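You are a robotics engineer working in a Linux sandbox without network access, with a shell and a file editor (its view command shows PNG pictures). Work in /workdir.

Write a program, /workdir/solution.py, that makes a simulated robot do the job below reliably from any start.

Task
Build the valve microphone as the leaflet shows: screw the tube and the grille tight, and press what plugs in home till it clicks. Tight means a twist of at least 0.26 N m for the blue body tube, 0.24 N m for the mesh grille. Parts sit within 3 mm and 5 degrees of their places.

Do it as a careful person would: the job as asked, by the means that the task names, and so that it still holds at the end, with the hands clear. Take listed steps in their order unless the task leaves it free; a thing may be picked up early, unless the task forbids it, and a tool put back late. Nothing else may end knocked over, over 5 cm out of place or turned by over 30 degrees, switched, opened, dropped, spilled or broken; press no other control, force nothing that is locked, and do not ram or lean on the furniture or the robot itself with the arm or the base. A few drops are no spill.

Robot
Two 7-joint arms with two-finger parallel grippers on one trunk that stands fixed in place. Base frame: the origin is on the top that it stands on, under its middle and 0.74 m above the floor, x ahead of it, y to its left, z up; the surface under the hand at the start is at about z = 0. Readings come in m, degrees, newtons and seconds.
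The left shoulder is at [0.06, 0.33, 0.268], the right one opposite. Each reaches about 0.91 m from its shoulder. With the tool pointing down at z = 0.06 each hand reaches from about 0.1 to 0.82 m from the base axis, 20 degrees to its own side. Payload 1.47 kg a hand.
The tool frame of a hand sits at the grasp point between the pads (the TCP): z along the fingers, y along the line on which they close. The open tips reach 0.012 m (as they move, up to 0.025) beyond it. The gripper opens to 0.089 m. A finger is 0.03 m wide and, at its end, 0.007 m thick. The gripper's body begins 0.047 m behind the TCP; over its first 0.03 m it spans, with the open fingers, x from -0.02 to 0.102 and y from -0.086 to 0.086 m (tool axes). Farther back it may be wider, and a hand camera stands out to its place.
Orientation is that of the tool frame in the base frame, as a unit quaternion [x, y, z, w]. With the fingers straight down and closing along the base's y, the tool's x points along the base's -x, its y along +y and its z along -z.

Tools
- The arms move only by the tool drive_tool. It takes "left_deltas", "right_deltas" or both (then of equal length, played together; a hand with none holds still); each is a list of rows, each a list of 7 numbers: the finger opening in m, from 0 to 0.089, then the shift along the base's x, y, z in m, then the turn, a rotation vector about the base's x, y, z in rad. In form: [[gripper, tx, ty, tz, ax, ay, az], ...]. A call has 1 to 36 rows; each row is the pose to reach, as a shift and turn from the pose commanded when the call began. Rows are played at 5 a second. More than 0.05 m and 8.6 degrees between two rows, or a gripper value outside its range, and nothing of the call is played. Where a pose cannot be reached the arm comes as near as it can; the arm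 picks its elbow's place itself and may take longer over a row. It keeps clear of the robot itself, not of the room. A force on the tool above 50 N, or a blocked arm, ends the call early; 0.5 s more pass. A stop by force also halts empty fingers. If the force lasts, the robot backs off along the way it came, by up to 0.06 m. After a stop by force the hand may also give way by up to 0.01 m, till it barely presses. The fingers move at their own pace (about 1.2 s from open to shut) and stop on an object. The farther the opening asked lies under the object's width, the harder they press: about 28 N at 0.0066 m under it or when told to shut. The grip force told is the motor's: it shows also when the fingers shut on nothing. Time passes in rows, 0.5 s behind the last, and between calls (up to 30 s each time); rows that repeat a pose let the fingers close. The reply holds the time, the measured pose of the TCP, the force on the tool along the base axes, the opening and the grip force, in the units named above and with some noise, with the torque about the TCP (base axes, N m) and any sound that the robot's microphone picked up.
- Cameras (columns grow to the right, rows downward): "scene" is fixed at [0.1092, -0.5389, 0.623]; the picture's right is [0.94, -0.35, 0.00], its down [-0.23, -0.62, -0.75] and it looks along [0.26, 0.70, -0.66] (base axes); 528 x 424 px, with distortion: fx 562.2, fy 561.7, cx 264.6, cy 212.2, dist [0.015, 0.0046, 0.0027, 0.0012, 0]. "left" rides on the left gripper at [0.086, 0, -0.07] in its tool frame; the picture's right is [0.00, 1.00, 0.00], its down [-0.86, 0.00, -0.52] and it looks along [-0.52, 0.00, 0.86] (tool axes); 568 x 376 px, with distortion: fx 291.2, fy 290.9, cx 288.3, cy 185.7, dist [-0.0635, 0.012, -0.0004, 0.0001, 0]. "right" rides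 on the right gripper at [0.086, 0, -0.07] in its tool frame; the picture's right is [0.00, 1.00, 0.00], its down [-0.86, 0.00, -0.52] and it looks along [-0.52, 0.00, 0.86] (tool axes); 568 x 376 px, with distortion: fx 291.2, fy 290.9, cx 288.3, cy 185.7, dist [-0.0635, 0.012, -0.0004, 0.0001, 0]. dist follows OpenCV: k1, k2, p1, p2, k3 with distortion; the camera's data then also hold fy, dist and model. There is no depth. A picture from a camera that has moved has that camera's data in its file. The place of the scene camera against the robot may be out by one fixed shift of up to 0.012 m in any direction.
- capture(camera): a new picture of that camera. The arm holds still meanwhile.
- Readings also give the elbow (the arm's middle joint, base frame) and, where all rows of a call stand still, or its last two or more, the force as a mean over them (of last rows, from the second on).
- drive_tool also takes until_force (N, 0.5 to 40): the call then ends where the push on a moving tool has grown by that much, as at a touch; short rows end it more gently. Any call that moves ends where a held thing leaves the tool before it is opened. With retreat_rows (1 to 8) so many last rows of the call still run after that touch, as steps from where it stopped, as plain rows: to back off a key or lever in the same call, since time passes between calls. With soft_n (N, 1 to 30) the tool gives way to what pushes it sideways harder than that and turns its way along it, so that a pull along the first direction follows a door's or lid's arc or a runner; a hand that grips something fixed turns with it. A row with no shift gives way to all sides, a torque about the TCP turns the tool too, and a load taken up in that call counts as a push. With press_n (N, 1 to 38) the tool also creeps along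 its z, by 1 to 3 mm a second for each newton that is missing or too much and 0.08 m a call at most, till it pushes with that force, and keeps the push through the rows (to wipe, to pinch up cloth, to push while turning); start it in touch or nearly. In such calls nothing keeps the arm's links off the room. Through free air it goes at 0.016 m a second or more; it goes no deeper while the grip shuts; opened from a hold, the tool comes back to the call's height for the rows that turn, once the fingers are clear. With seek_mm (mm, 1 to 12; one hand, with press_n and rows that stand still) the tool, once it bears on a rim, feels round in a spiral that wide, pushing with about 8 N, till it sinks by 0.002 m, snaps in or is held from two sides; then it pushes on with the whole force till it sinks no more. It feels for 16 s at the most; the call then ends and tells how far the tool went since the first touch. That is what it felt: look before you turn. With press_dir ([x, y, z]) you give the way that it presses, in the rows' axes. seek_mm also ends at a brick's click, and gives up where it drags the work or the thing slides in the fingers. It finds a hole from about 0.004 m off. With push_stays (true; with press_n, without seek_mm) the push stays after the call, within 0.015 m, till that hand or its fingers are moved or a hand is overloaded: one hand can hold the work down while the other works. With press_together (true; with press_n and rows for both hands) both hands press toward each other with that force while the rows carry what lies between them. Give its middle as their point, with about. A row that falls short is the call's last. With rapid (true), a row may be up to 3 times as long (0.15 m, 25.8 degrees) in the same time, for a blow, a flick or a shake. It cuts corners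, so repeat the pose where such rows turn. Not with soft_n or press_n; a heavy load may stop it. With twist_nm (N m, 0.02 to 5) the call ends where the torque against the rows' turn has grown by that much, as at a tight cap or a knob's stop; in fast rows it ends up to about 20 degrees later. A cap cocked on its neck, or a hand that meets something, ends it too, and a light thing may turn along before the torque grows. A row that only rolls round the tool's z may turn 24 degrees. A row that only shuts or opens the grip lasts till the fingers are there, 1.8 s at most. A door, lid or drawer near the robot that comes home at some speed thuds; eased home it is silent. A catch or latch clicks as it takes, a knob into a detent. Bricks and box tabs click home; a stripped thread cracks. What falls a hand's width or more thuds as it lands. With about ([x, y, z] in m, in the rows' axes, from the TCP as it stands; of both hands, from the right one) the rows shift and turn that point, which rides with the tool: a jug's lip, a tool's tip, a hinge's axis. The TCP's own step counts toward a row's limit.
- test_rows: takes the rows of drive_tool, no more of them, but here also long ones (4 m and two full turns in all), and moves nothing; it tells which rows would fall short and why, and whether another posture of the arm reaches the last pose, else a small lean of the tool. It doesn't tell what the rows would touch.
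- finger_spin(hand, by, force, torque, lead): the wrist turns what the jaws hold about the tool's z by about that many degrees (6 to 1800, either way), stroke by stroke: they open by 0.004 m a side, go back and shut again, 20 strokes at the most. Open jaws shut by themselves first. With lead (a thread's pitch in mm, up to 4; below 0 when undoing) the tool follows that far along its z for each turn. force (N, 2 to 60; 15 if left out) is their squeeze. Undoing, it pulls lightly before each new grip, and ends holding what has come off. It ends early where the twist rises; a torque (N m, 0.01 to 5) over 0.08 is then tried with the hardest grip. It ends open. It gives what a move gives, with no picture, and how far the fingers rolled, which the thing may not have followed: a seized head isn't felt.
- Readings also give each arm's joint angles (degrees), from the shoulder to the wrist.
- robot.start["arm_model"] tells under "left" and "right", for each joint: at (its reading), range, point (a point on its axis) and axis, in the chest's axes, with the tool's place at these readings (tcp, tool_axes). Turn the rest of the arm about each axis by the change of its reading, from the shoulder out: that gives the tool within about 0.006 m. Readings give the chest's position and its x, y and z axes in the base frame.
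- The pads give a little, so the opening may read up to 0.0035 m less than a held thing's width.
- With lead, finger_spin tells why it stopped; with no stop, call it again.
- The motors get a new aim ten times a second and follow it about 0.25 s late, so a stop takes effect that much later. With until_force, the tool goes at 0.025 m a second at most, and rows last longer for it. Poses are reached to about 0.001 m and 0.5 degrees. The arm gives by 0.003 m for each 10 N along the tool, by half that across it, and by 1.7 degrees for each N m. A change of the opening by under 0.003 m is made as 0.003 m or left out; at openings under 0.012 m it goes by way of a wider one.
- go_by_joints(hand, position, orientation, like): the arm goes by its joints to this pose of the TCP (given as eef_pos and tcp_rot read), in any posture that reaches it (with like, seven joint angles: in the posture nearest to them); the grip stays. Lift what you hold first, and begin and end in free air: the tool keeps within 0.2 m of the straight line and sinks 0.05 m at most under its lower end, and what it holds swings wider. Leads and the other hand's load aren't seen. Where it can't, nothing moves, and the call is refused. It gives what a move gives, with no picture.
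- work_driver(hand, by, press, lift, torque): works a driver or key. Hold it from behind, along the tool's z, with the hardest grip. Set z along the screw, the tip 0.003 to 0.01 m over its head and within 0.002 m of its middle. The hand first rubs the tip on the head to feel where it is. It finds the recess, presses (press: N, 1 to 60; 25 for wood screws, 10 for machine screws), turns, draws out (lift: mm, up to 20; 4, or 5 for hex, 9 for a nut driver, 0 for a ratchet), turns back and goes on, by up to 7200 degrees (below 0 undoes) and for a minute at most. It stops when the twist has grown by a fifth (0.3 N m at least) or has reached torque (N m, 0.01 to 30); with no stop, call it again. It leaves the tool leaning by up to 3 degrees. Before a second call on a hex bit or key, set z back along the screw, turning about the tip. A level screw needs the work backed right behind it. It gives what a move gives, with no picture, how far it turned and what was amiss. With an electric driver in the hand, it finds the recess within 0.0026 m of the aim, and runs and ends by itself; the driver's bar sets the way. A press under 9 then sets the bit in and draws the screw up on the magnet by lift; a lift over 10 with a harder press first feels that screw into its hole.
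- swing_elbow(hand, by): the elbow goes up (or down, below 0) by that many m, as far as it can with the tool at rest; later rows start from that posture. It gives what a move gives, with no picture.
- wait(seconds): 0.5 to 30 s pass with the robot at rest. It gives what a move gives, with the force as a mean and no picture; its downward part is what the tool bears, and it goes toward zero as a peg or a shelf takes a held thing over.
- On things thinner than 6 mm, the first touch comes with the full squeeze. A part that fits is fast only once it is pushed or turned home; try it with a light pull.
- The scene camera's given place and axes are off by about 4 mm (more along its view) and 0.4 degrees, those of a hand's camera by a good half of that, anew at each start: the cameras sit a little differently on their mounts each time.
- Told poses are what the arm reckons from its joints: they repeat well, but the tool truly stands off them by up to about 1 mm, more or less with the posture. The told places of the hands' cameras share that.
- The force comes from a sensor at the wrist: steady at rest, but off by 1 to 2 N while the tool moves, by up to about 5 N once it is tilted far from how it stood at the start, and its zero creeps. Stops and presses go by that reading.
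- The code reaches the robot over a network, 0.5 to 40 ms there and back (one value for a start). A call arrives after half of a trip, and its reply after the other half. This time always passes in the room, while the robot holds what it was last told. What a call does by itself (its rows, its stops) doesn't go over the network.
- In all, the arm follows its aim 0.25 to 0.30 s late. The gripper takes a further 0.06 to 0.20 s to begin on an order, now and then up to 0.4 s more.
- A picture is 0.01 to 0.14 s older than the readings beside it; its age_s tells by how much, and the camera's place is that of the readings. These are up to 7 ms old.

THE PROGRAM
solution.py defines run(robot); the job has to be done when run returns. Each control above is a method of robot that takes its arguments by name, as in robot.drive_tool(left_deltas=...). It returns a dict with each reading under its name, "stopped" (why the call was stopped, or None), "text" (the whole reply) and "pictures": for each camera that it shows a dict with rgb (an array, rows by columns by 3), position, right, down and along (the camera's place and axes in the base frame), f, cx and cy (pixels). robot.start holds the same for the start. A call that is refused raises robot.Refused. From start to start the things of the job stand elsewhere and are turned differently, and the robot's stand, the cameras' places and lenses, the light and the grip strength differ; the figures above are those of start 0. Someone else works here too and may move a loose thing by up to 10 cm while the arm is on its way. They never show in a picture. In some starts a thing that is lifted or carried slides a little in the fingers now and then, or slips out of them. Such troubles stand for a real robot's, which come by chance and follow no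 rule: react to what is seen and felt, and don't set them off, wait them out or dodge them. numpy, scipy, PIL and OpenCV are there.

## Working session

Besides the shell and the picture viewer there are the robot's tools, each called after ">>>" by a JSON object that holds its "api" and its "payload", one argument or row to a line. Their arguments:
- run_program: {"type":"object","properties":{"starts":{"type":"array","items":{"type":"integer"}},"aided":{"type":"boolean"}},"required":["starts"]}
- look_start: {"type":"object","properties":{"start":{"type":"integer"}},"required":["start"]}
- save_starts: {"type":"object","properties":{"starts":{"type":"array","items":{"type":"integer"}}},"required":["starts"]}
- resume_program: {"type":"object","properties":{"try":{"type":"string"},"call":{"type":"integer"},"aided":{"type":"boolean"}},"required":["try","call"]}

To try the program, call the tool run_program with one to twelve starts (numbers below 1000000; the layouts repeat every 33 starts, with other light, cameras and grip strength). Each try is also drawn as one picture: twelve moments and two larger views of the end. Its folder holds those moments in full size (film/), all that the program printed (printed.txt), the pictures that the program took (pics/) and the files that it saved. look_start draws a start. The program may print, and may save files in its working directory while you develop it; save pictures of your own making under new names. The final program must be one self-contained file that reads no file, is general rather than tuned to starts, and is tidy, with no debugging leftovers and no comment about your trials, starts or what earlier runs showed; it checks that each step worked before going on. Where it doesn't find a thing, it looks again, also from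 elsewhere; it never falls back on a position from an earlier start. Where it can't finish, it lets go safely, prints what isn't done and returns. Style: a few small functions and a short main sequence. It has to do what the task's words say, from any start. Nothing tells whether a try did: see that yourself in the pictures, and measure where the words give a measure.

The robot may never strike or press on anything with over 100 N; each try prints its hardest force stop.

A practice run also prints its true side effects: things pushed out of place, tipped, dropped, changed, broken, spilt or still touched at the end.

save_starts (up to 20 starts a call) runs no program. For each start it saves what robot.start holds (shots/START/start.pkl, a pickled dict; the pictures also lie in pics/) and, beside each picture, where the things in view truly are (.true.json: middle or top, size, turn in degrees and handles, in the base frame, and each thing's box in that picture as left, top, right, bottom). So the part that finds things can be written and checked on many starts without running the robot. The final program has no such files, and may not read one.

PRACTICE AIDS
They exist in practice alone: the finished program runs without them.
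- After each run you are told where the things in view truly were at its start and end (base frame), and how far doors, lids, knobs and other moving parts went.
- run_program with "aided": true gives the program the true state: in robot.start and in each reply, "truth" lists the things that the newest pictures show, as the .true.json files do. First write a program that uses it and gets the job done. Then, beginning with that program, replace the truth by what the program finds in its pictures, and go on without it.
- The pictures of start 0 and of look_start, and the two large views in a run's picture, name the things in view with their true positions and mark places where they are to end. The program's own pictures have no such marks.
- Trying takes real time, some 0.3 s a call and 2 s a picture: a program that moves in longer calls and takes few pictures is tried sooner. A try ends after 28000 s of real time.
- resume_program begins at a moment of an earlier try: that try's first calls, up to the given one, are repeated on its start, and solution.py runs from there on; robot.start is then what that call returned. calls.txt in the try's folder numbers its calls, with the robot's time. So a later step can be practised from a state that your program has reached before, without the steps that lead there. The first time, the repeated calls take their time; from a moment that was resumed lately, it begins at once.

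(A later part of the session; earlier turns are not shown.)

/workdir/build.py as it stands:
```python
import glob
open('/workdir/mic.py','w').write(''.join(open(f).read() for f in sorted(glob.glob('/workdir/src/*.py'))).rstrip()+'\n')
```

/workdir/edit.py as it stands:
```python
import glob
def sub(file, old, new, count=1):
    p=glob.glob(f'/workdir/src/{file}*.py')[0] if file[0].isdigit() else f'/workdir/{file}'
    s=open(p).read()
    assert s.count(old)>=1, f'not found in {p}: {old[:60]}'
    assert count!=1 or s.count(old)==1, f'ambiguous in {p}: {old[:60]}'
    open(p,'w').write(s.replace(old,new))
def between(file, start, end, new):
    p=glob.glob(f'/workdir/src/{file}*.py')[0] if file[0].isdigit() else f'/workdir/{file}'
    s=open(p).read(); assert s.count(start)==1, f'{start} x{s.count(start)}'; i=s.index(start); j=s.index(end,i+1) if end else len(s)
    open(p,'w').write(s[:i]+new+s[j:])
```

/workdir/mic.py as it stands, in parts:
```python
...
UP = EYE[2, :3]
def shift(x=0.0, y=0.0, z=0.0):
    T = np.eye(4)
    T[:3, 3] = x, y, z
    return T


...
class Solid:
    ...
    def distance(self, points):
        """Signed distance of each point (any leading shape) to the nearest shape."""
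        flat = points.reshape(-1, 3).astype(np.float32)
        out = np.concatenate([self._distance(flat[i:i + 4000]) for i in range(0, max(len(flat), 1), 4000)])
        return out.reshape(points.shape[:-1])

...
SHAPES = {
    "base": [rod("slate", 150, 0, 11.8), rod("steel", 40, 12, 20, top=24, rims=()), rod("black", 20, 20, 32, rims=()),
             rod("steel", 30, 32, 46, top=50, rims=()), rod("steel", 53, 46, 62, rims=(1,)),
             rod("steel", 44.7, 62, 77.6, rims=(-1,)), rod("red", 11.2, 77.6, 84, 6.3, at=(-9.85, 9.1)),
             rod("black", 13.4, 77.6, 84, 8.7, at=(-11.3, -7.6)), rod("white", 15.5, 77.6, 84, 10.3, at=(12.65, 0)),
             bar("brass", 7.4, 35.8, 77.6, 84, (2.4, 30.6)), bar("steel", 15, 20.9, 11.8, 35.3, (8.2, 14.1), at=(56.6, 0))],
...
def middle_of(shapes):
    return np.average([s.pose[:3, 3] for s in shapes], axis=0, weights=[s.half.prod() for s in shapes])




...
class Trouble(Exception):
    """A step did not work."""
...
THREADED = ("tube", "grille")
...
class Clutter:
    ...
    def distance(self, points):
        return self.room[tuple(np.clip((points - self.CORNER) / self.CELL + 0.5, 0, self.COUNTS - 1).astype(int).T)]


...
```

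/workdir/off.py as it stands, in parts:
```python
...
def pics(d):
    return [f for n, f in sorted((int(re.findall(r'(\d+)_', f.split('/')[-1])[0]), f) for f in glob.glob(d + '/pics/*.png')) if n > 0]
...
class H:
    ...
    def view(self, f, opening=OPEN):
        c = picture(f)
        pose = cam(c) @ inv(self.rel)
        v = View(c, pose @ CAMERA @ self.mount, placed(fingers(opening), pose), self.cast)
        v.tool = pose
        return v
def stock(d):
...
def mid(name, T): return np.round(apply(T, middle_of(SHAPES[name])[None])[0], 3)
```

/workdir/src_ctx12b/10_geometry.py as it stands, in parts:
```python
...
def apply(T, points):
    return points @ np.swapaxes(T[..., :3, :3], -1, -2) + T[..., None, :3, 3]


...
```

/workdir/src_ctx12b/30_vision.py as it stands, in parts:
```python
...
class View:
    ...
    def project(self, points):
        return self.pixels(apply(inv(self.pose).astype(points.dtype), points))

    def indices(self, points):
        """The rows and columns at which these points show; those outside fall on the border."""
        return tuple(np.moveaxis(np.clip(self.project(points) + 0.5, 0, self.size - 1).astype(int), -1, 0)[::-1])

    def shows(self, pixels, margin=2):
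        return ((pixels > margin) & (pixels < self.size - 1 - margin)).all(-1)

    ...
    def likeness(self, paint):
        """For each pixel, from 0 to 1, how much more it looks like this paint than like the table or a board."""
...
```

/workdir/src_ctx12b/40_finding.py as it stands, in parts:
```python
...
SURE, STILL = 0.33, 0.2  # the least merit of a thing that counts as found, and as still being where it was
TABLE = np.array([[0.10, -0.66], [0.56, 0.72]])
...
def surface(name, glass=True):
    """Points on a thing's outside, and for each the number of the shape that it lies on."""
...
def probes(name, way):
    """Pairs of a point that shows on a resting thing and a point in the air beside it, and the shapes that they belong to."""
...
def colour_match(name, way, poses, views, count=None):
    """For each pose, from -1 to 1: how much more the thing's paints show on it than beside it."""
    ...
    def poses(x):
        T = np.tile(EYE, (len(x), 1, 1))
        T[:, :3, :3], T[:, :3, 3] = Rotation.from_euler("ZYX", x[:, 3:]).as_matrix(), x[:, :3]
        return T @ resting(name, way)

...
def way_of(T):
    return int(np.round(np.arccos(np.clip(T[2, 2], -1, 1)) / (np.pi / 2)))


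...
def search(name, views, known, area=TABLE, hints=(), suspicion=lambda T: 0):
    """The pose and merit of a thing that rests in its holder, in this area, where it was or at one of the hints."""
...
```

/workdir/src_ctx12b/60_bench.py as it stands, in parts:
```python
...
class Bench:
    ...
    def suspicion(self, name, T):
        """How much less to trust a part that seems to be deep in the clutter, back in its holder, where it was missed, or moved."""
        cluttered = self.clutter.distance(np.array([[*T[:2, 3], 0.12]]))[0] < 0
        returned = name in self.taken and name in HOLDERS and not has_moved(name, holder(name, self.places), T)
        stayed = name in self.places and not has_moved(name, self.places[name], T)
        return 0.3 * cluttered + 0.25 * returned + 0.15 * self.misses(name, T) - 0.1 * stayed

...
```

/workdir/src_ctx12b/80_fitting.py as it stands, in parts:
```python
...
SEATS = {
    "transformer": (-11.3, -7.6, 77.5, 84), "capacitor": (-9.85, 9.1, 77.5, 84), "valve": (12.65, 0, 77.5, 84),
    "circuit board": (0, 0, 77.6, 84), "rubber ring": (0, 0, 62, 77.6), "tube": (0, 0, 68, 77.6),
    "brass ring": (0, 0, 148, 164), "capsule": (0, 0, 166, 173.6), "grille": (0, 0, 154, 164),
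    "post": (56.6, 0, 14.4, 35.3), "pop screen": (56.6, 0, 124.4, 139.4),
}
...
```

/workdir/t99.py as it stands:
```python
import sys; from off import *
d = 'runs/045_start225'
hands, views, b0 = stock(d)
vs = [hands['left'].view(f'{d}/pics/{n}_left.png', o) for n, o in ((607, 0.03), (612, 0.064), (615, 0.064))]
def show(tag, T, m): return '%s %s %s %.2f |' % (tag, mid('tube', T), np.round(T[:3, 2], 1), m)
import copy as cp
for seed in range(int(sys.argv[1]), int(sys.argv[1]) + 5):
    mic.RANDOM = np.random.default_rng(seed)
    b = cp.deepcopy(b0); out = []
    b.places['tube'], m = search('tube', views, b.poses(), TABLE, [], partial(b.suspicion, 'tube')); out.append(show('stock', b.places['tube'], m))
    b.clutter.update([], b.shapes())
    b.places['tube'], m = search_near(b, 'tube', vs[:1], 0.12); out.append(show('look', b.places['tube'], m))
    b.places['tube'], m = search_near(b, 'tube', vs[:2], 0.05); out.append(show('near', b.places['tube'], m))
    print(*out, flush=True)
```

```bash
cd /workdir; sed -n 195,266p solution.py; echo ...; sed -n 1719,1936p solution.py
```

```text
        r = norm(grid[:, :2], axis=1)
        on = (r < size[0]) & (r >= shape.bore[0]) if shape.round else (np.abs(grid[:, :2]) >= shape.bore).any(1)
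        patches.append(grid[on])
    return apply(shape.pose, np.concatenate(patches))


# ---------------------------------------------------------------- colours

WOOD = [0.26, 0.39, 4.8]
# Each paint is a mixture of tones: share, mean colour and its spread, all in hundredths.
PAINTS = {
    "wood": [[53, 27, 38, 477, 2, 3, 25], [41, 23, 32, 500, 2, 3, 19], [6, 32, 45, 430, 3, 3, 32]],
    "beige": [[91, 18, 35, 502, 2, 2, 19], [9, 21, 38, 457, 2, 2, 24]],
    "purple": [[97, 19, -20, 468, 2, 2, 20], [3, 22, -17, 424, 3, 3, 33]],
    "slate": [[88, 6, 5, 428, 4, 5, 36], [12, 18, 22, 397, 6, 8, 51]],
    "steel": [[64, 13, 14, 428, 6, 8, 46], [26, 6, 9, 503, 5, 6, 38], [9, 24, 28, 399, 6, 8, 52]],
    "red": [[69, 84, 29, 415, 22, 9, 47], [31, 47, 13, 476, 22, 6, 31]],
    "black": [[56, 10, 7, 412, 5, 8, 47], [44, 19, 5, 357, 6, 18, 43]],
    "white": [[66, 6, 11, 523, 4, 6, 29], [34, 15, 25, 444, 6, 8, 34]],
    "brass": [[49, 10, 27, 497, 5, 10, 36], [42, 23, 52, 457, 7, 18, 45], [9, 38, 72, 419, 7, 31, 31]],
    "copper": [[41, 56, 64, 449, 6, 7, 29], [40, 66, 80, 422, 5, 9, 24], [19, 41, 50, 465, 6, 7, 43]],
    "gold": [[51, 36, 87, 434, 8, 23, 36], [49, 23, 62, 490, 7, 15, 27]],
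    "glass": [[63, 18, 26, 454, 4, 6, 33], [37, 10, 13, 462, 5, 6, 28]],
    "core": [[71, 13, 12, 436, 5, 7, 32], [29, 22, 29, 414, 4, 7, 33]],
    "void": [[100, 3, 3, 290, 9, 10, 35]],
    "green": [[45, -86, 60, 426, 16, 6, 26], [28, -43, 43, 449, 14, 10, 29], [27, -7, 39, 487, 12, 24, 38]],
    "rubber": [[83, 58, 52, 464, 9, 8, 29], [17, 79, 82, 403, 8, 13, 38]],
    "blue": [[56, -45, -19, 441, 10, 5, 26], [31, -10, -8, 428, 11, 10, 40], [13, 13, 18, 407, 7, 10, 41]],
    "ivory": [[62, 9, 14, 511, 5, 8, 31], [38, 18, 5, 432, 5, 12, 36]],
    "foil": [[43, 28, 96, 461, 5, 13, 35], [42, 7, 55, 527, 7, 20, 19], [16, 29, 30, 422, 10, 18, 40]],
    "mesh": [[55, 11, 12, 440, 6, 8, 50], [45, 22, 29, 424, 6, 9, 50]],
}
PAINTS["mirror"] = PAINTS["steel"]  # upright, it shows the table's colour


# ---------------------------------------------------------------- the things

FACING = turn("y", 90)

SHAPES = {
    "base": [rod("slate", 150, 0, 11.8), rod("steel", 40, 12, 20, top=24, rims=()), rod("black", 20, 20, 32, rims=()),
             rod("steel", 30, 32, 46, top=50, rims=()), rod("steel", 53, 46, 62, rims=(1,)),
             rod("steel", 44.7, 62, 77.6, rims=(-1,)), rod("red", 11.2, 77.6, 84, 6.3, at=(-9.85, 9.1)),
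             rod("black", 13.4, 77.6, 84, 8.7, at=(-11.3, -7.6)), rod("white", 15.5, 77.6, 84, 10.3, at=(12.65, 0)),
             bar("brass", 7.4, 35.8, 77.6, 84, (2.4, 30.6)), bar("steel", 15, 20.9, 11.8, 35.3, (8.2, 14.1), at=(56.6, 0))],
    "beige board": [bar("beige", 210, 210, 0, 9), bar("wood", 16, 40, 9, 21, at=(50, -60))]
    + [rod("wood", bore + 11, 9, 15, bore, at=(-60, y)) for bore, y in ((10.4, 60), (6.4, -7), (8.4, -67))],
    "purple board": [bar("wood", 210, 250, 0, 8.5), bar("purple", 198, 238, 8, 9, rims=(1,)),
                     bar("wood", 14.6, 20.8, 9, 33, (8.4, 14.4), at=(60, 8)), rod("wood", 4.8, 9, 16, at=(-60, -5))],
    "tube": [rod("blue", 51.8, 0, 80, 45.4), rod("steel", 46.4, 80, 96, 38.8)],
    "pop screen": [bar("black", 14.6, 20.6, 0, 24, (8.4, 14.4)), rod("black", 81, -3.5, 3.5, axes=shift(z=0.0645) @ FACING)],
    "post": [bar("mirror", 7.8, 13.9, 0, 125)],
    "grille": [rod("steel", 54.2, 0, 13.5, 46.9), rod("void", 46.9, 13, 13.5, rims=()), rod("mesh", 53, 13.5, 46, rims=()),
               rod("mesh", 53, 46, 55, top=50, rims=()), rod("mesh", 50, 55, 62, top=38.6, rims=()),
               rod("mesh", 38.6, 62, 66, top=14, rims=())],
    "circuit board": [bar("green", 1.6, 30, 0, 76), bar("white", 11.6, 22, 74.6, 88.6), rod("gold", 4.8, 88.6, 96)],
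    "rubber ring": [rod("rubber", 55, 0, 6.5, 46)],
    "brass ring": [rod("brass", 56.4, 0, 6.4, 47.2)],
    "capsule": [rod("black", 11.8, 0, 10), rod("ivory", 32, -6, 6, axes=shift(z=0.025) @ FACING),
                rod("foil", 24.7, -6.1, 6.1, axes=shift(z=0.025) @ FACING)],
    "capacitor": [rod("gold", 6, 0, 6.6), rod("red", 10.5, 6.6, 42.6)],
    "transformer": [rod("gold", 8, 0, 6.5), rod("copper", 13.9, 6.5, 28.5)],
    "valve": [rod("gold", 10, 0, 6.5), rod("white", 16, 6.5, 15.5), rod("core", 10, 15.5, 42, rims=()),
              rod("steel", 13.4, 42, 47, rims=()), rod("steel", 13.4, 47, 52, top=6, rims=()),
              rod("glass", 16, 15.5, 47, rims=()), rod("glass", 16, 47, 54, top=7, rims=())],
}

DISCS = ("capsule", "pop screen")
HOLDERS = {"valve": ("beige board", -60, 60), "capacitor": ("beige board", -60, -7), "transformer": ("beige board", -60, -67),
           "circuit board": ("beige board", 50, -60), "capsule": ("purple board", -60, -5), "post": ("purple board", 60, 8),
           "pop screen": ("purple board", 60, -75)}

...
def sight_load(holder, own, views):
    """Where the other arm has to expect the held part, from the holder's view and from the other arm's."""
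    shapes, tips = placed(SHAPES[holder.load], holder.held), fingers(holder.opening)
    pivot, doubt = holder.slack()

    def part(x):
        return about(pivot, x[:6])

    def tool(x):
        return nudge(holder.pose, x[6:])

    near = placed(tips, holder.pose)
    targets = [(own, shapes, lambda x: inv(own.pose) @ holder.pose @ part(x), own.fingers)]
    for v in views:
        targets.append((v, shapes, lambda x, v=v: inv(v.pose) @ tool(x) @ part(x), v.fingers + near))
        targets.append((v, tips[:2], lambda x, v=v: inv(v.pose) @ tool(x), v.fingers + near[2:] + placed(shapes, holder.pose)))
    x, _ = align(targets, spans(doubt, BETWEEN_ARMS))
    return tool(x) @ part(x) @ holder.held


# ---------------------------------------------------------------- fitting parts

# Where each part's lower end comes to sit on the base, and the height at which it meets what takes it, in mm.
SEATS = {
    "transformer": (-11.3, -7.6, 77.5, 84), "capacitor": (-9.85, 9.1, 77.5, 84), "valve": (12.65, 0, 77.5, 84),
    "circuit board": (0, 0, 77.6, 84), "rubber ring": (0, 0, 62, 77.6), "tube": (0, 0, 68, 77.6),
    "brass ring": (0, 0, 148, 164), "capsule": (0, 0, 166, 173.6), "grille": (0, 0, 154, 164),
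    "post": (56.6, 0, 14.4, 35.3), "pop screen": (56.6, 0, 124.4, 139.4),
}
FALLS = {"rubber ring": 0.072}  # it is let go over the valve, which the fingers inside it can't pass
PRESSED = -0.003  # a hand that presses comes so much lower than what it holds


def seat_of(name):
    return shift(*np.array(SEATS[name][:3]) * MM)


def choose_seat(bench, hand):
    """The held part's place on the base, rolled so that the hand has most room there, or None if it has too little."""
    name = hand.load
    seats = np.array([seat_of(name) @ turn("z", roll) for roll in (ROUND if is_round(name) else (0, 180))])
    poses = tool_at(bench, hand, seats, FALLS.get(name, PRESSED))
    cost = np.maximum(*(bench.effort(hand, poses, opening, (0, 0.01, 0.03, 0.06), way=UP, spare=spare)
                        for opening, spare in ((hand.opening, 0), (hand.loosened(0.0035), 0.004))))
    return seats[cost.argmin()] if cost.min() < NEVER else None


def tool_at(bench, hand, seat, height):
    """The tool's pose that holds the part so high over its seat."""
    return shift(z=height) @ bench.places["base"] @ seat @ inv(hand.held)


def height_over(bench, hand, seat):
    return (hand.pose @ hand.held - bench.places["base"] @ seat)[2, 3]


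def depth_of(name):
    """How far a part goes down after it meets what takes it."""
    return (SEATS[name][3] - SEATS[name][2]) * MM


def relate(bench, hand, own):
    """Corrects how the part sits in the hand and where the base stands for that hand, from its own view and the other hand's."""
    watch, built = hand.other.look(), bench.built()
    base, _ = refit(built, bench.places["base"], [own, watch], (2, 2, 1, 0, 0, 1.5), hand.shapes()[:8] + hand.carried())
    bare = [view.beside(built, fit(built, base, [view], (1, 1, 1, 0, 0, 1), hand.shapes()[:8] + hand.carried(), (4, 2))[0], hand.shapes()[:8])
            for view in (own, watch)]
    feel_load(hand, bare, placed(built, base))
    load = placed(SHAPES[hand.load], hand.held)
    pivot, doubt = hand.slack()

    def part(x):
        return hand.pose @ about(pivot, x[:6])

    def stand(x):
        return base @ about(shift(z=0.08), x[6:12])

    targets = []
    for view, beside in zip((own, watch), bare):
        def camera(x, view=view):
            return inv(nudge(view.pose, x[12:] * (view is watch)))
        screen = view.fingers + hand.shapes()[:8] * (view is watch)
        targets += [(beside, load, lambda x, camera=camera: camera(x) @ part(x), screen + placed(built, base)),
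                    (view, built, lambda x, camera=camera: camera(x) @ stand(x), screen + hand.carried())]
    x, found = align(targets, spans(doubt, (1.5, 1.5, 1, 0.2, 0.2, 1.5), BETWEEN_ARMS), (6, 3, 2, 2))
    if found[::2].max() < 0.15 or found[1::2].max() < 0.25:
        raise Trouble(f"the {hand.load} or the base doesn't show where it should")
    hand.held, bench.places["base"] = inv(hand.pose) @ part(x) @ hand.held, stand(x)


def present(bench, hand, seat):
    """Holds the part true just over its place, with the other hand watching from the side."""
    name = hand.load
    low = FALLS.get(name, depth_of(name)) + 0.006
    tops = [top_of(s) for s in bench.built() if norm(s.pose[:2, 3] - seat[:2, 3]) < 0.03]
    high = max(max(tops) - seat[2, 3] + 0.012, low + 0.006)
    bench.park(hand.other)
    bench.travel(hand, tool_at(bench, hand, seat, low), high - low, UP)
    own, lowered = hand.look(), placed(hand.body(), shift(z=low - high))
    foot = RANDOM.choice(surface(name)[0][surface(name)[0][:, 2] < 0.018], 16)
    along = 0.7 if name in DISCS else 1  # the watcher looks along the line on which the fingers close, but not at a disc's edge
    bench.vantage(hand.other, apply(bench.places["base"] @ seat, foot) + (low - 0.005) * UP,
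                  lambda ways: 7 * (1 - np.abs(ways @ hand.pose[:3, 1]) / along) ** 2 - ways[:, 2], (0.14, 0.18, 0.23, 0.29), (12, 25, 40, 55),
                  bench.shapes() + lowered[:12], placed(lowered, shift(z=-0.01)))
    relate(bench, hand, own)
    hand.move(tool_at(bench, hand, seat, high), 0.005)
    hand.glide(tool_at(bench, hand, seat, low), 9 if name == "tube" else 4)  # the tube may have to push the rubber ring level
    relate(bench, hand, hand.look())
    hand.move_exactly(tool_at(bench, hand, seat, low - 0.003))


def enter(bench, hand, seat):
    """Lowers the part into or over what takes it. Where it comes to stand on the rim, it slides round in a spiral."""
    name = hand.load
    bench.swing(hand.other, PARKED)
    hand.tare()
    hand.move(tool_at(bench, hand, seat, -0.002), 0.001, rest=0, until_force=3)
    hand.call("wait", seconds=0.5)
    inside = min(depth_of(name) - 0.0018, max(height_over(bench, hand, seat) - 0.0015, depth_of(name) - max(0.003, 0.3 * depth_of(name))))
    angles = np.sqrt(17.5 * np.arange(60))
    steps = list(np.diff(0.08 * MM * angles * np.exp(1j * angles)))
    for _ in range(90):
        if hand.clicked or height_over(bench, hand, seat) < inside:
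            return hand.ease(2)
        step = steps.pop(0) if steps and hand.push() > 1.5 else 0
        hand.slide(2.8, step.real, step.imag)
    raise Trouble(f"the {name} did not go in")


def press_home(bench, hand, seat):
    """Pushes a plug in, harder and harder, till it clicks."""
    for _ in range(60):
        if not hand.clicked and hand.push() < 32 and height_over(bench, hand, seat) > -0.005:
            hand.bear(hand.push() + 5)
    hand.ease()
    if not hand.clicked:
        raise Trouble(f"the {hand.load} did not click home")
    hand.release(0.0035)


def lay_down(bench, hand, seat):
    """Sets a part down on its shoulder or its thread."""
    for _ in range(15):
        if hand.push() < 5 and height_over(bench, hand, seat) > -0.002:
            hand.bear(hand.push() + 4)
    hand.ease()
    if height_over(bench, hand, seat) > 0.004 + 0.003 * (hand.load in THREADED):
        raise Trouble(f"the {hand.load} did not go down")
    hand.release(0.004)


def let_fall(bench, hand, seat):
    """Lets the rubber ring slide off the fingers and fall round the head, where the tube will push it level."""
    name, watcher = hand.load, hand.other
    round_head = np.array([[(turn("z", bearing) @ [0.026, 0, z, 1])[:3] for z in np.arange(0, 0.022, 0.002)] for bearing in range(0, 360, 10)])
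    round_head = apply(bench.places["base"] @ seat, round_head)

    def shows(view):
        return ((view.likeness("rubber") * ~view.blind)[view.indices(round_head)].max(1) > 0.5).mean() > 0.4

    hand.move_exactly(tool_at(bench, hand, seat, FALLS[name]))
    hand.release(0.0035)
    bench.fitted[name] = seat
    if not shows(watcher.look()):
        bench.rise(hand)
        bench.park(hand)
        bench.vantage(watcher, round_head[:, 5], lambda ways: 0, (0.18, 0.23), (40, 55), bench.shapes([name]))
        if not shows(watcher.look()):
            del bench.fitted[name]
            raise Trouble(f"the {name} does not show round the head")


def straddle(bench, hand, grip, opening):
    """Brings the open fingers to a grip on the base or on what it bears, which is given in the base's frame."""
    bench.park(hand.other)
    hand.set_grip(opening)
    bench.travel(hand, bench.places["base"] @ grip, 0.06)
    find_base(bench, hand)
    hand.glide(bench.places["base"] @ grip)
    hand.move_exactly(bench.places["base"] @ grip)


def find_base(bench, hand):
    T, found = refit(bench.built(), bench.places["base"], [hand.look()], (1.5, 1.5, 0.3, 0, 0, 1.5))
    if found < 0.25:
        raise Trouble("the base or a part on it is not where it was")
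    bench.places["base"] = T


def tighten(bench, name):
    """Takes a part that stands on its thread along its axis, and screws it tight."""
    grasps = [g for g in top_grasps(name) if g.cost == 0]
    poses, opening = bench.poses()[name] @ np.array([g.pose for g in grasps]), grasps[0].width + 0.014

    def cost(hand):
        wrist = hand.arm.solve(poses)[0][:, 6] ** 2
        return bench.effort(hand, poses, opening, (0, 0.06), [name]) + 0.5 * wrist + norm((hand.pose - poses[0])[:3, 3])

    hand = min(bench.hands, key=lambda hand: cost(hand).min())
    straddle(bench, hand, bench.fitted[name] @ grasps[cost(hand).argmin()].pose, opening)
    for _ in range(3):
        reply = hand.call("finger_spin", hand=hand.side, by=1100, force=25, torque=0.34, lead=1.3)
        hand.grip = hand.opening
        if reply["stopped"]:
            break
    hand.set_grip(opening)
    bench.rise(hand)
    if "rose to the torque" not in reply["text"]:
        raise Trouble(f"the {name} did not get tight")
    follow_base(bench, hand)


def follow_base(bench, hand):
    """Finds how far the base has turned along with a thread, from a look at the post's socket."""
    T = bench.places["base"]
    over_socket = apply(T @ seat_of("post"), np.array([[0, y, depth_of("post") + 0.003] for y in (-0.02, 0, 0.02)]))
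    bench.vantage(hand, over_socket, lambda ways: 2 * (1 + ways @ T[:3, 0]), (0.2, 0.25), (35, 50), bench.shapes())
    bench.places["base"] = turn_base(T, [hand.look()], bench.built())
```

```bash
cd /workdir; export OMP_NUM_THREADS=1; ls runs | grep -E "^04[2-5]" | tr '\n' ' '; echo; ls runs/045_start231; cat runs/045_start231/printed.txt | head -60; head -5 runs/045_start231/calls.txt | cut -c1-200; ls -la mic.py; cat final.py | head -30
```

```text
042_start132 042_start133 042_start135 042_start137 042_start139 042_start141 042_start143 042_start145 042_start147 042_start152 042_start162 042_start163 043_start200 043_start201 043_start202 043_start203 043_start204 043_start205 043_start206 043_start207 043_start208 043_start209 043_start210 043_start211 044_start212 044_start213 044_start214 044_start215 044_start216 044_start217 044_start218 044_start219 044_start220 044_start221 044_start228 044_start230 045_start222 045_start223 045_start224 045_start225 045_start226 045_start227 045_start229 045_start231 045_start232 045_start250 045_start254 045_start263 
calls.txt
film
film.png
pics
printed.txt
solution.py
tube: the right hand met something on its way
tube: the right hand met something on its way
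tube: the right hand met something on its way
grille: the grille is not where it was
grille: the grille is not where it was
grille: the grille is not where it was
grille: the fingers did not close on the grille as they should
1 1.0 s go_by_joints
2 3.2 s go_by_joints
3 5.5 s go_by_joints
4 7.9 s drive_tool
5 8.9 s go_by_joints
-rw-r--r-- 1 agent agent 111652 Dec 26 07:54 mic.py
import re, subprocess
subprocess.run(['python', 'build.py'], check=True)
s = open('mic.py').read()
s = s.replace('def note(*words):\n    pass\n\n\n', '').replace('def checkpoint(label):\n    pass\n\n\n', '')
s = re.sub(r'(?m)^ +(note|checkpoint)\(.*\n', '', s)
s = re.sub(r'\n{4,}', '\n\n\n', s)
assert 'note(' not in s and 'checkpoint' not in s
open('final_solution.py', 'w').write(s)
```

```bash
cd /workdir; export OMP_NUM_THREADS=1
cat > t101.py <<'E'
import sys; from off import *
ds = sorted(glob.glob('runs/04[345]_start*'))[::-1][int(sys.argv[1])::2][:int(sys.argv[2])]
def blue(T, views):
    pts, own = probes('tube', way_of(T))
    P = apply(T, pts[own[:, 0] == 0, 0])
    out = []
    for v in views:
        at = v.indices(P); ok = ~v.blind[at]
        if ok.mean() > 0.6: out.append(v.likeness('blue')[at][ok].mean())
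    return np.round(out, 2)
for d in ds:
    hands, views, b = stock(d)
    T, m = search('tube', views, b.poses(), TABLE, [], partial(b.suspicion, 'tube'))
    G, g = search('grille', views, b.poses() | {'tube': T}, TABLE, [], partial(b.suspicion, 'grille'))
    area = mid('grille', G)[None, :2] + [[-0.02], [0.02]]
    F, f = search('tube', views, b.poses(), area)
    print(d[-3:], 'tube way', way_of(T), 'merit %.2f colour %.2f susp %.1f' % (m, colour_match('tube', way_of(T), T[None], views)[0], b.suspicion('tube', T)), blue(T, views),
          '| grille %d %.2f' % (way_of(G), g), '| false %d %.2f colour %.2f' % (way_of(F), f, colour_match('tube', way_of(F), F[None], views)[0]), blue(F, views),
          'apart %.3f' % norm(mid('tube', T) - mid('grille', G)), flush=True)
E
(timeout 200 python t101.py 0 18 > t101a.txt 2>&1 &) ; timeout 200 python t101.py 1 18 > t101b.txt 2>&1; sleep 2; cat t101a.txt t101b.txt
```

```text
263 tube way 1 merit 0.70 colour 0.84 susp 0.0 [0.97 0.96 0.91] | grille 0 0.54 | false 2 0.21 colour 0.21 [0.22 0.3  0.24] apart 0.233
250 tube way 1 merit 0.68 colour 0.87 susp 0.0 [0.86 0.97 0.94] | grille 1 0.55 | false 1 0.33 colour 0.44 [0.37 0.32 0.37] apart 0.150
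231 tube way 1 merit 0.56 colour 0.74 susp 0.0 [0.88] | grille 1 0.46 | false 1 0.22 colour 0.41 [0.34 0.3  0.34] apart 0.234
227 tube way 1 merit 0.63 colour 0.72 susp 0.0 [0.84 0.8  0.91] | grille 1 0.70 | false 1 0.37 colour 0.34 [0.46 0.42 0.49] apart 0.354
225 tube way 1 merit 0.58 colour 0.79 susp 0.0 [0.93 0.9 ] | grille 1 0.60 | false 1 0.25 colour 0.39 [0.28 0.4 ] apart 0.443
223 tube way 1 merit 0.69 colour 0.82 susp 0.0 [0.94 0.89 0.93 0.99] | grille 1 0.62 | false 1 0.33 colour 0.44 [0.35 0.33 0.38] apart 0.186
230 tube way 1 merit 0.74 colour 0.86 susp 0.0 [0.96 0.99 0.93] | grille 0 0.61 | false 2 0.23 colour 0.22 [0.23 0.35 0.26] apart 0.234
221 tube way 1 merit 0.71 colour 0.85 susp 0.0 [0.83 0.94 0.94] | grille 1 0.61 | false 1 0.24 colour 0.33 [0.27 0.35] apart 0.307
219 tube way 1 merit 0.79 colour 0.89 susp 0.0 [0.96 0.97 0.97] | grille 1 0.66 | false 1 0.39 colour 0.49 [0.35 0.42 0.5 ] apart 0.124
217 tube way 1 merit 0.69 colour 0.84 susp 0.0 [0.75 0.96 0.91] | grille 1 0.61 | false 1 0.31 colour 0.40 [0.32 0.28 0.35] apart 0.150
215 tube way 1 merit 0.70 colour 0.75 susp 0.0 [0.95 0.92] | grille 0 0.66 | false 2 0.24 colour 0.18 [0.4  0.28] apart 0.377
213 tube way 1 merit 0.75 colour 0.89 susp 0.0 [0.93 0.94 0.94 0.95] | grille 1 0.60 | false 1 0.25 colour 0.41 [0.34 0.39 0.52] apart 0.127
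211 tube way 1 merit 0.72 colour 0.77 susp 0.0 [0.84 0.82 0.79] | grille 1 0.68 | false 1 0.32 colour 0.34 [0.25 0.29 0.3 ] apart 0.284
209 tube way 1 merit 0.69 colour 0.80 susp 0.0 [0.92 0.98] | grille 1 0.37 | false 1 0.27 colour 0.41 [0.33 0.42] apart 0.247
207 tube way 1 merit 0.69 colour 0.88 susp 0.0 [0.93 0.98 0.99] | grille 1 0.38 | false 1 0.26 colour 0.42 [0.36 0.41] apart 0.237
205 tube way 1 merit 0.70 colour 0.82 susp 0.0 [0.93 0.86 1.  ] | grille 1 0.27 | false 1 0.32 colour 0.40 [0.33 0.32 0.37] apart 0.289
203 tube way 0 merit 0.70 colour 0.73 susp 0.0 [0.75 0.71 0.77 0.89] | grille 1 0.62 | false 1 0.25 colour 0.41 [0.36 0.46 0.43] apart 0.251
201 tube way 1 merit 0.60 colour 0.66 susp 0.0 [0.86 0.78] | grille 1 0.61 | false 1 0.27 colour 0.35 [0.28 0.24] apart 0.451
254 tube way 1 merit 0.74 colour 0.90 susp 0.0 [0.94 0.95 0.98] | grille 1 0.54 | false 1 0.35 colour 0.40 [0.27 0.32] apart 0.307
232 tube way 1 merit 0.66 colour 0.73 susp 0.0 [0.95] | grille 1 0.58 | false 1 0.34 colour 0.39 [0.28 0.31 0.33] apart 0.278
229 tube way 1 merit 0.73 colour 0.87 susp 0.0 [0.93 0.95 0.93] | grille 1 0.52 | false 1 0.29 colour 0.41 [0.27 0.32 0.34] apart 0.351
226 tube way 1 merit 0.70 colour 0.79 susp 0.0 [0.95] | grille 1 0.66 | false 1 0.31 colour 0.49 [0.34 0.3  0.38] apart 0.300
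224 tube way 1 merit 0.67 colour 0.79 susp 0.0 [0.95] | grille 1 0.63 | false 1 0.33 colour 0.45 [0.31 0.29 0.31] apart 0.232
222 tube way 1 merit 0.73 colour 0.89 susp 0.0 [0.8  0.97 0.97 0.97] | grille 1 0.56 | false 1 0.36 colour 0.42 [0.28 0.27] apart 0.359
228 tube way 1 merit 0.71 colour 0.86 susp 0.0 [0.97 0.96] | grille 1 0.62 | false 1 0.32 colour 0.42 [0.22 0.27 0.23] apart 0.204
220 tube way 1 merit 0.67 colour 0.66 susp 0.0 [0.99] | grille 1 0.49 | false 1 0.37 colour 0.42 [0.28 0.32] apart 0.311
218 tube way 1 merit 0.70 colour 0.82 susp 0.0 [0.94 0.97 0.96] | grille 0 0.55 | false 1 0.24 colour 0.38 [0.23 0.22 0.16] apart 0.199
216 tube way 1 merit 0.72 colour 0.80 susp 0.0 [0.94] | grille 1 0.63 | false 1 0.36 colour 0.27 [0.42 0.5 ] apart 0.183
214 tube way 1 merit 0.67 colour 0.87 susp 0.0 [0.91 0.95 0.98 0.94] | grille 1 0.62 | false 1 0.46 colour 0.56 [0.61 0.69 0.57] apart 0.206
212 tube way 1 merit 0.68 colour 0.75 susp 0.0 [0.91 0.94] | grille 2 0.67 | false 0 0.32 colour 0.25 [0.24 0.38] apart 0.273
210 tube way 1 merit 0.71 colour 0.83 susp 0.0 [0.96 0.98 0.9 ] | grille 1 0.56 | false 1 0.32 colour 0.42 [0.33 0.23 0.24] apart 0.302
208 tube way 1 merit 0.70 colour 0.84 susp 0.0 [0.83 0.95 0.88] | grille 1 0.51 | false 1 0.31 colour 0.45 [0.33 0.29 0.29] apart 0.260
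206 tube way 1 merit 0.64 colour 0.82 susp 0.0 [0.97 0.95] | grille 1 0.50 | false 1 0.32 colour 0.48 [0.29 0.33 0.45] apart 0.226
204 tube way 1 merit 0.69 colour 0.76 susp 0.0 [0.97 0.96 0.97] | grille 2 0.65 | false 0 0.35 colour 0.37 [0.38 0.41] apart 0.318
202 tube way 1 merit 0.55 colour 0.81 susp 0.0 [0.79 0.97 0.96] | grille 1 0.55 | false 1 0.24 colour 0.35 [0.22 0.2  0.2 ] apart 0.273
200 tube way 1 merit 0.65 colour 0.88 susp 0.0 [0.97 0.98 0.99] | grille 1 0.50 | false 1 0.34 colour 0.43 [0.3  0.31 0.32 0.44] apart 0.254
```

```bash
cd /workdir; export OMP_NUM_THREADS=1; cp solution.py solution_12of12.py; diff -r src src_ctx12b && echo same
grep -n "def look_for" -A16 src/70_taking.py; grep -n "def suspicion" -A8 src/60_bench.py; grep -n "def either_way" -A9 src/40_finding.py; grep -n "^THREADED" -r src; sed -n 1376,1412p solution.py
```

```text
same
146:def look_for(bench, hand, name, approach):
147-    """Finds a part near where it was, from above and aside of the way that the hand will come. Gives the view."""
148-    sights = apply(bench.places[name], RANDOM.choice(surface(name)[0], 24)) + 0.003 * UP
149-    bench.park(hand.other)
150-    bench.vantage(hand, sights, lambda ways: 4 * np.abs(ways @ approach - 0.8), (0.21, 0.25), (50, 65, 80), bench.shapes([name]))
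151-    view = hand.look()
152-    T, merit = search_near(bench, name, [view], 0.12)
153-    note("looked for", name, merit, T)
154-    if merit < (SURE if has_moved(name, bench.places[name], T) else STILL):
155-        bench.missed.append((name, bench.places[name]))
156-        raise Trouble(f"the {name} is not where it was")
157-    bench.places[name] = T
158-    return view
159-
160-
161-def approach(bench, hand, name, grasp, back):
162-    """Brings the hand to so far behind a grasp, with the fingers set for it. Gives the part's pose as the grasp counts it."""
66:    def suspicion(self, name, T):
67-        """How much less to trust a part that seems to be deep in the clutter, back in its holder, where it was missed, or moved."""
68-        cluttered = self.clutter.distance(np.array([[*T[:2, 3], 0.12]]))[0] < 0
69-        returned = name in self.taken and name in HOLDERS and not has_moved(name, holder(name, self.places), T)
70-        stayed = name in self.places and not has_moved(name, self.places[name], T)
71-        return 0.3 * cluttered + 0.25 * returned + 0.15 * self.misses(name, T) - 0.1 * stayed
72-
73-    def room(self, hand, points, but=(), more=()):
74-        """How far each point of this hand or its arm is from the table, the things on it and the robot, as far as 0.1 m."""
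182:def either_way(name, T, views, known):
183-    """Like settle, for a thing that may also be there end for end, the capsule with its stem any way, and the post on its edge."""
184-    T, merit = settle(name, T, views, known)
185-    middle = shift(*middle_of(SHAPES[name]))
186-    flips, rolls = range(0, 360, 45 if name == "capsule" else 180), (0, 90) if name == "post" else (0,)
187-    turns = [turn("x", flip) @ turn("z", roll) for flip, roll in product(flips, rolls)][1:] if 2 - way_of(T) in ways(name) else ()
188-    others = [settle(name, T @ middle @ turned @ inv(middle), views, known) for turned in turns]
189-    return max([(T, merit)] + [other for other in others if other[1] > merit + 0.02], key=lambda result: result[1])
190-
191-
src/55_grips.py:7:THREADED = ("tube", "grille")
    def survey(self, hand):
        """Pictures straight down on this hand's half of the table, each time with the fingers hiding something else."""
        views = []
        self.park(hand.other)
        if not hand.load:
            hand.set_grip(OPEN)
        roll = (0, -40, 40)[self.surveys % 3] * hand.sign
        for y in (0.48, 0.29, 0.1):
            self.travel(hand, frame([0.31, hand.sign * y, 0.36], [0, 0, -1], [0, 1, 0]) @ turn("z", roll) @ inv(CAMERA))
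            views.append(hand.look().without(hand.carried()))
        return views

    def rise(self, hand):
        """Lifts the hand straight up till it and its load are above all that stands near them."""
        own = np.concatenate([skin(s, 0.01) for s in hand.shapes()])
        things = np.concatenate([skin(s, 0.01) for s in self.shapes()] + [own * [1, 1, 0]])
        _, nearest = KDTree(own[:, :2]).query(things[:, :2], 30, distance_upper_bound=0.02)
        height = (things[:, 2:] - np.r_[own[:, 2], 1][nearest]).max() + 0.015
        return height < 0 or hand.move(shift(z=min(height, 0.16)) @ hand.pose, 0.005, until_force=8)

    def vantage(self, hand, sights, wish, distances, slopes, screen, more=()):
        """Brings the camera to where it sees these points, from the direction that wish(directions) costs least.

        The shapes in screen are in the way of its sight, and those in more in the way of the hand."""
        middle, more = sights.mean(0), hand.other.body() + list(more)
        cameras = np.array([shift(*middle) @ turn("z", bearing) @ turn("x", -90 - slope) @ shift(z=-distance) @ turn("z", roll) @ turn("x", aim)
                            for bearing, slope, distance, roll, aim in product(range(0, 360, 20), slopes, distances, (0, 90, 180, 270), (0, -18))])
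        poses, rays = cameras @ inv(CAMERA), middle - cameras[:, :3, 3]
        screen = Solid([s for s in screen if s.paint != "glass"])

        def further(k):
            hidden = screen.hides(np.tile(sights, (len(k), 1)), np.repeat(cameras[k, :3, 3], len(sights), axis=0))
            return self.effort(hand, poses[k], hand.opening, (0, 0.03), more=more, spare=0.02) + 8 * hidden.reshape(len(k), -1).mean(1)

        cost = 10 * norm(rays, axis=1) + wish(unit(rays)) + 0.6 * poses[:, 2, 2]
        self.travel(hand, choose(poses, cost, further, f"the {hand.side} camera finds no place to look from"))
```

```bash
cd /workdir; export OMP_NUM_THREADS=1
python - <<'E'
from edit import *
sub('40', '''    middle = shift(*middle_of(SHAPES[name]))
    flips''', '''    middles = [shift(*middle_of(SHAPES[name]))] + [SHAPES[name][0].pose] * (name == "tube")  # or that of the tube's blue part
    flips''')
sub('40', '''views, known) for turned in turns]''', '''views, known) for middle, turned in product(middles, turns)]''')
sub('60', '''        cluttered = self.clutter.distance(np.array([[*T[:2, 3], 0.12]]))[0] < 0
''', '''        ends = apply(T, np.c_[[0, 2]] * middle_of(SHAPES[name]))
        cluttered = self.clutter.distance(ends * [1, 1, 0] + 0.12 * UP).max() < 0
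''')
sub('70', '''def look_for(bench, hand, name, approach):
''', '''def rule_out_grille(bench, view, T, merit):
    """Makes sure that what seems to be the tube at this pose isn't the grille, which is just as wide."""
    middle = apply(T, middle_of(SHAPES["tube"])[None])
    known = {name: pose for name, pose in bench.poses().items() if name not in THREADED}
    place, rival = search("grille", [view], known, middle[:, :2] + [[-0.02], [0.02]])
    if rival > merit and norm(apply(place, middle_of(SHAPES["grille"])[None]) - middle) < 0.035:
        bench.places["grille"] = place
        bench.missed.append(("tube", T))
        raise Trouble("the grille lies where the tube seemed to")


def look_for(bench, hand, name, approach):
''')
sub('70', '''        raise Trouble(f"the {name} is not where it was")
    bench.places[name] = T
    return view
''', '''        raise Trouble(f"the {name} is not where it was")
    if name == "tube":
        rule_out_grille(bench, view, T, merit)
    bench.places[name] = T
    return view
''')
E
python build.py; python -c "
import mic; print(mic.SHAPES['tube'][0].pose)"
(python t99.py 0 > t99a.txt 2>&1 &); python t99.py 5; sleep 1; cat t99a.txt; grep -n "tube" runs/045_start225/printed.txt
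```

```text
[[1.   0.   0.   0.  ]
 [0.   1.   0.   0.  ]
 [0.   0.   1.   0.04]
 [0.   0.   0.   1.  ]]
stock [ 0.433 -0.04   0.026] [-1.   0.1 -0. ] 0.64 | look [ 0.432 -0.038  0.026] [-1.   0.1 -0. ] 0.64 | near [ 0.432 -0.039  0.026] [-1.   0.1 -0. ] 0.61 |
stock [ 0.433 -0.04   0.026] [-1.   0.1 -0. ] 0.65 | look [ 0.432 -0.038  0.026] [-1.   0.1 -0. ] 0.63 | near [ 0.432 -0.039  0.026] [-1.   0.1 -0. ] 0.62 |
stock [ 0.433 -0.04   0.026] [-1.   0.1 -0. ] 0.64 | look [ 0.432 -0.038  0.026] [-1.   0.1 -0. ] 0.64 | near [ 0.432 -0.039  0.026] [-1.   0.1 -0. ] 0.62 |
stock [ 0.433 -0.04   0.026] [-1.   0.1 -0. ] 0.64 | look [ 0.432 -0.038  0.026] [-1.   0.1 -0. ] 0.65 | near [ 0.432 -0.039  0.026] [-1.   0.1 -0. ] 0.61 |
stock [ 0.433 -0.04   0.026] [-1.   0.1 -0. ] 0.64 | look [ 0.432 -0.038  0.026] [-1.   0.1  0. ] 0.63 | near [ 0.432 -0.039  0.026] [-1.   0.1 -0. ] 0.61 |
stock [ 0.433 -0.04   0.026] [-1.   0.1 -0. ] 0.66 | look [ 0.432 -0.038  0.026] [-1.   0.1 -0. ] 0.64 | near [ 0.432 -0.039  0.026] [-1.   0.1 -0. ] 0.63 |
stock [ 0.433 -0.04   0.026] [-1.   0.1 -0. ] 0.66 | look [ 0.432 -0.038  0.026] [-1.   0.1  0. ] 0.64 | near [ 0.432 -0.039  0.026] [-1.   0.1  0. ] 0.63 |
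stock [ 0.433 -0.04   0.026] [-1.   0.1 -0. ] 0.66 | look [ 0.432 -0.038  0.026] [-1.   0.1 -0. ] 0.63 | near [ 0.432 -0.039  0.026] [-1.   0.1 -0. ] 0.63 |
stock [ 0.433 -0.04   0.026] [-1.   0.1 -0. ] 0.66 | look [ 0.432 -0.038  0.026] [-1.   0.1 -0. ] 0.64 | near [ 0.432 -0.039  0.026] [-1.   0.1 -0. ] 0.63 |
stock [ 0.433 -0.04   0.026] [-1.   0.1 -0. ] 0.66 | look [ 0.432 -0.038  0.026] [-1.   0.1 -0. ] 0.65 | near [ 0.432 -0.039  0.026] [-1.   0.1 -0. ] 0.63 |
1:tube: the right hand met something on its way
2:tube: the right hand met something on its way
3:tube: the right hand met something on its way
```

```bash
cd /workdir; export OMP_NUM_THREADS=1
cat > t102.py <<'E'
import sys; from off import *
ds = sorted(glob.glob('runs/04[345]_start*'))[::-1][int(sys.argv[1])::2][:int(sys.argv[2])]
def test(b, T, views):
    out = []
    for v in views:
        if not v.shows(v.project(mid('tube', T)[None]), 50)[0]: continue
        b.places['tube'] = T; b.missed.clear()
        middle = mid('tube', T)[None, :2]
        U, m = search('tube', [v], b.poses(), middle + [[-0.01], [0.01]])
        if m < STILL: out.append('low'); continue
        keep = dict(b.places)
        try: rule_out_grille(b, v, U, m); out.append('ok %.2f' % m)
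        except Trouble: out.append('REJ %.2f' % m)
        b.places = keep
    return out[:2]
for d in ds:
    hands, views, b = stock(d)
    for name in SHAPES:
        if name in SEATS:
            b.places[name], m = search(name, views, b.poses(), TABLE, [], partial(b.suspicion, name))
    pickle.dump(b.places, open(f'/tmp/places_{d[-3:]}.pkl', 'wb'))
    T, G = b.places['tube'], b.places['grille']
    true = test(b, T, views)
    del b.places['grille'], b.places['tube']
    F, f = search('tube', views, b.poses(), mid('grille', G)[None, :2] + [[-0.02], [0.02]])
    print(d[-3:], 'true', true, 'false', test(b, F, views), flush=True)
E
cat > t103.py <<'E'
from off import *
d = 'runs/045_start225'
hands, views, b = stock(d)
T, m = search('tube', views, b.poses(), TABLE, [], partial(b.suspicion, 'tube'))
f = f'{d}/pics/607_left.png'; v = hands['left'].view(f, 0.03)
im = cv2.resize(cv2.imread(f), None, fx=2, fy=2)
for z, r, col in ((0, .026, (255, 0, 0)), (0.08, .026, (255, 255, 0)), (0.096, .023, (0, 0, 255))):
    a = np.linspace(0, 6.28, 40); p = v.project(apply(T, np.c_[r * np.cos(a), r * np.sin(a), z + 0 * a]))
    for q in p: cv2.circle(im, tuple(int(2 * x) for x in q[:2]), 1, col, -1)
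cv2.imwrite('chk225.png', im)
E
python t103.py
(timeout 400 python t102.py 0 18 > t102a.txt 2>&1 &) ; timeout 400 python t102.py 1 18 > t102b.txt 2>&1; sleep 8; cat t102a.txt t102b.txt
```

```text
263 true ['ok 0.73', 'ok 0.63'] false ['REJ 0.24', 'REJ 0.29']
250 true ['ok 0.60', 'ok 0.70'] false ['REJ 0.25', 'REJ 0.30']
231 true ['REJ 0.32', 'ok 0.43'] false ['low', 'REJ 0.23']
227 true ['ok 0.62', 'ok 0.68'] false ['REJ 0.32', 'REJ 0.43']
225 true ['ok 0.52', 'ok 0.60'] false ['REJ 0.26', 'REJ 0.29']
223 true ['ok 0.59', 'ok 0.62'] false ['REJ 0.28', 'REJ 0.38']
230 true ['ok 0.73', 'ok 0.70'] false ['REJ 0.24', 'REJ 0.34']
221 true ['ok 0.66', 'ok 0.74'] false ['REJ 0.26', 'REJ 0.27']
219 true ['ok 0.62', 'ok 0.78'] false ['REJ 0.42', 'REJ 0.28']
217 true ['ok 0.62', 'ok 0.72'] false ['REJ 0.25', 'REJ 0.28']
215 true ['ok 0.58', 'ok 0.63'] false ['REJ 0.26', 'REJ 0.28']
213 true ['ok 0.66', 'ok 0.64'] false ['REJ 0.30', 'REJ 0.33']
211 true ['ok 0.74', 'ok 0.71'] false ['REJ 0.36', 'REJ 0.28']
209 true ['ok 0.47', 'ok 0.68'] false ['REJ 0.26']
207 true ['ok 0.55', 'ok 0.74'] false ['REJ 0.27', 'ok 0.30']
254 true ['ok 0.69', 'ok 0.76'] false ['REJ 0.32', 'REJ 0.31']
232 true ['ok 0.33', 'ok 0.69'] false ['REJ 0.29', 'REJ 0.41']
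229 true ['ok 0.59', 'ok 0.75'] false ['REJ 0.37', 'REJ 0.28']
226 true ['ok 0.54', 'ok 0.69'] false ['REJ 0.37', 'REJ 0.31']
224 true ['ok 0.52', 'ok 0.70'] false ['REJ 0.33', 'REJ 0.38']
222 true ['ok 0.71', 'ok 0.62'] false ['REJ 0.35', 'REJ 0.35']
228 true ['ok 0.53', 'ok 0.65'] false ['REJ 0.26', 'REJ 0.42']
220 true [] false ['REJ 0.46', 'REJ 0.43']
218 true ['ok 0.67', 'ok 0.65'] false ['REJ 0.25', 'REJ 0.32']
216 true ['ok 0.34', 'ok 0.68'] false ['REJ 0.42', 'REJ 0.28']
214 true ['ok 0.70', 'ok 0.65'] false ['REJ 0.31', 'REJ 0.38']
212 true ['ok 0.58', 'ok 0.69'] false ['REJ 0.33', 'REJ 0.35']
210 true ['ok 0.64', 'ok 0.55'] false ['ok 0.30', 'REJ 0.28']
208 true ['ok 0.59', 'ok 0.68'] false ['low', 'REJ 0.23']
206 true ['ok 0.43', 'ok 0.65'] false ['ok 0.33', 'REJ 0.28']
```

View /workdir/chk225.png

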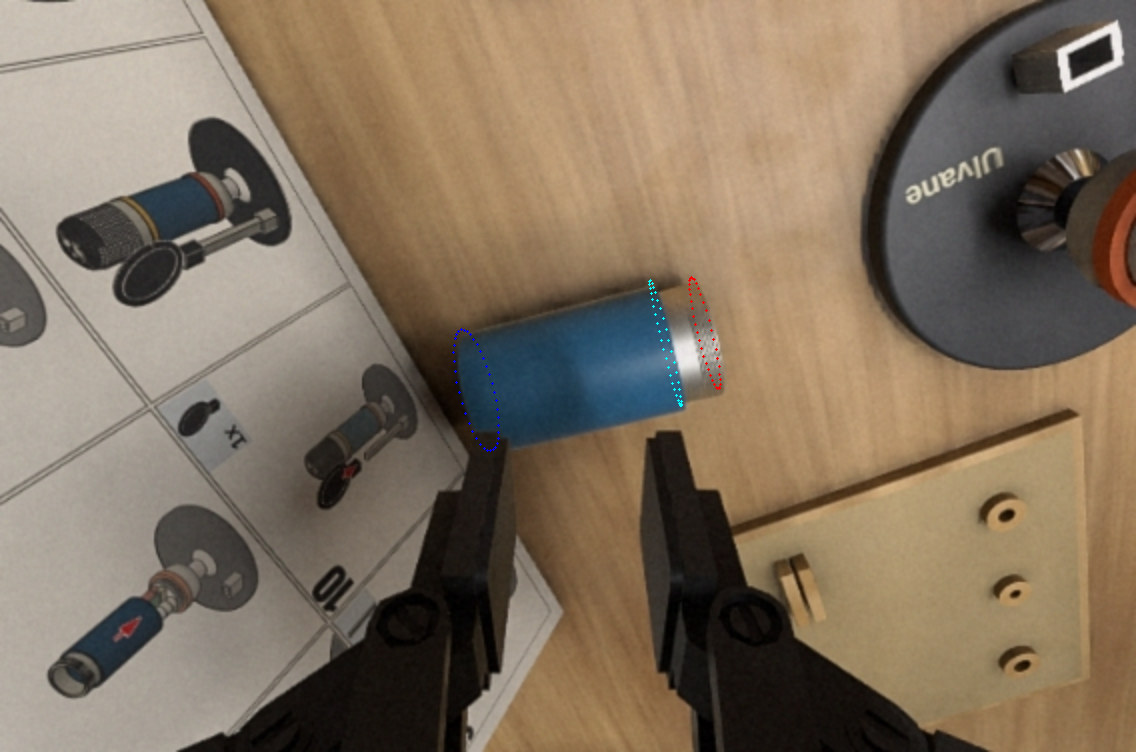

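```bash
cd /workdir; export OMP_NUM_THREADS=1
cat > t104.py <<'E'
from off import *
d = 'runs/045_start231'
hands, views, b = stock(d)
P = pickle.load(open('/tmp/places_231.pkl', 'rb'))
for n in P: print(n, mid(n, P[n]), np.round(P[n][:3, 2], 2))
ims = []
for f, v in zip(pics(d)[:6], views):
    im = cv2.imread(f)
    for n, col in (('tube', (0, 0, 255)), ('grille', (0, 255, 0))):
        for q in v.project(apply(P[n], surface(n)[0][::12])): cv2.circle(im, tuple(int(x) for x in q[:2]), 0, col, -1)
    ims.append(im)
cv2.imwrite('chk231.png', np.vstack([np.hstack(ims[:3]), np.hstack(ims[3:])]))
E
python t104.py
```

```text
beige board [0.324 0.431 0.005] [0. 0. 1.]
purple board [ 0.312 -0.053  0.005] [0. 0. 1.]
base [0.235 0.174 0.021] [-0.  0.  1.]
tube [0.432 0.058 0.031] [-0.92  0.36  0.13]
pop screen [ 0.371 -0.128  0.066] [-0. -0.  1.]
post [ 0.37  -0.045  0.071] [ 0.   -0.01  1.  ]
grille [ 0.298 -0.134  0.036] [-0.28  0.96  0.  ]
circuit board [0.34  0.54  0.009] [-0.51  0.85 -0.11]
rubber ring [0.346 0.455 0.013] [0.01 0.01 1.  ]
brass ring [0.283 0.013 0.015] [-0.09 -0.06  0.99]
capsule [ 0.251 -0.058  0.033] [ 0. -0.  1.]
capacitor [0.417 0.397 0.015] [ 0.66  0.75 -0.03]
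transformer [0.292 0.339 0.016] [ 0.97 -0.24 -0.01]
valve [0.268 0.497 0.038] [0. 0. 1.]
```

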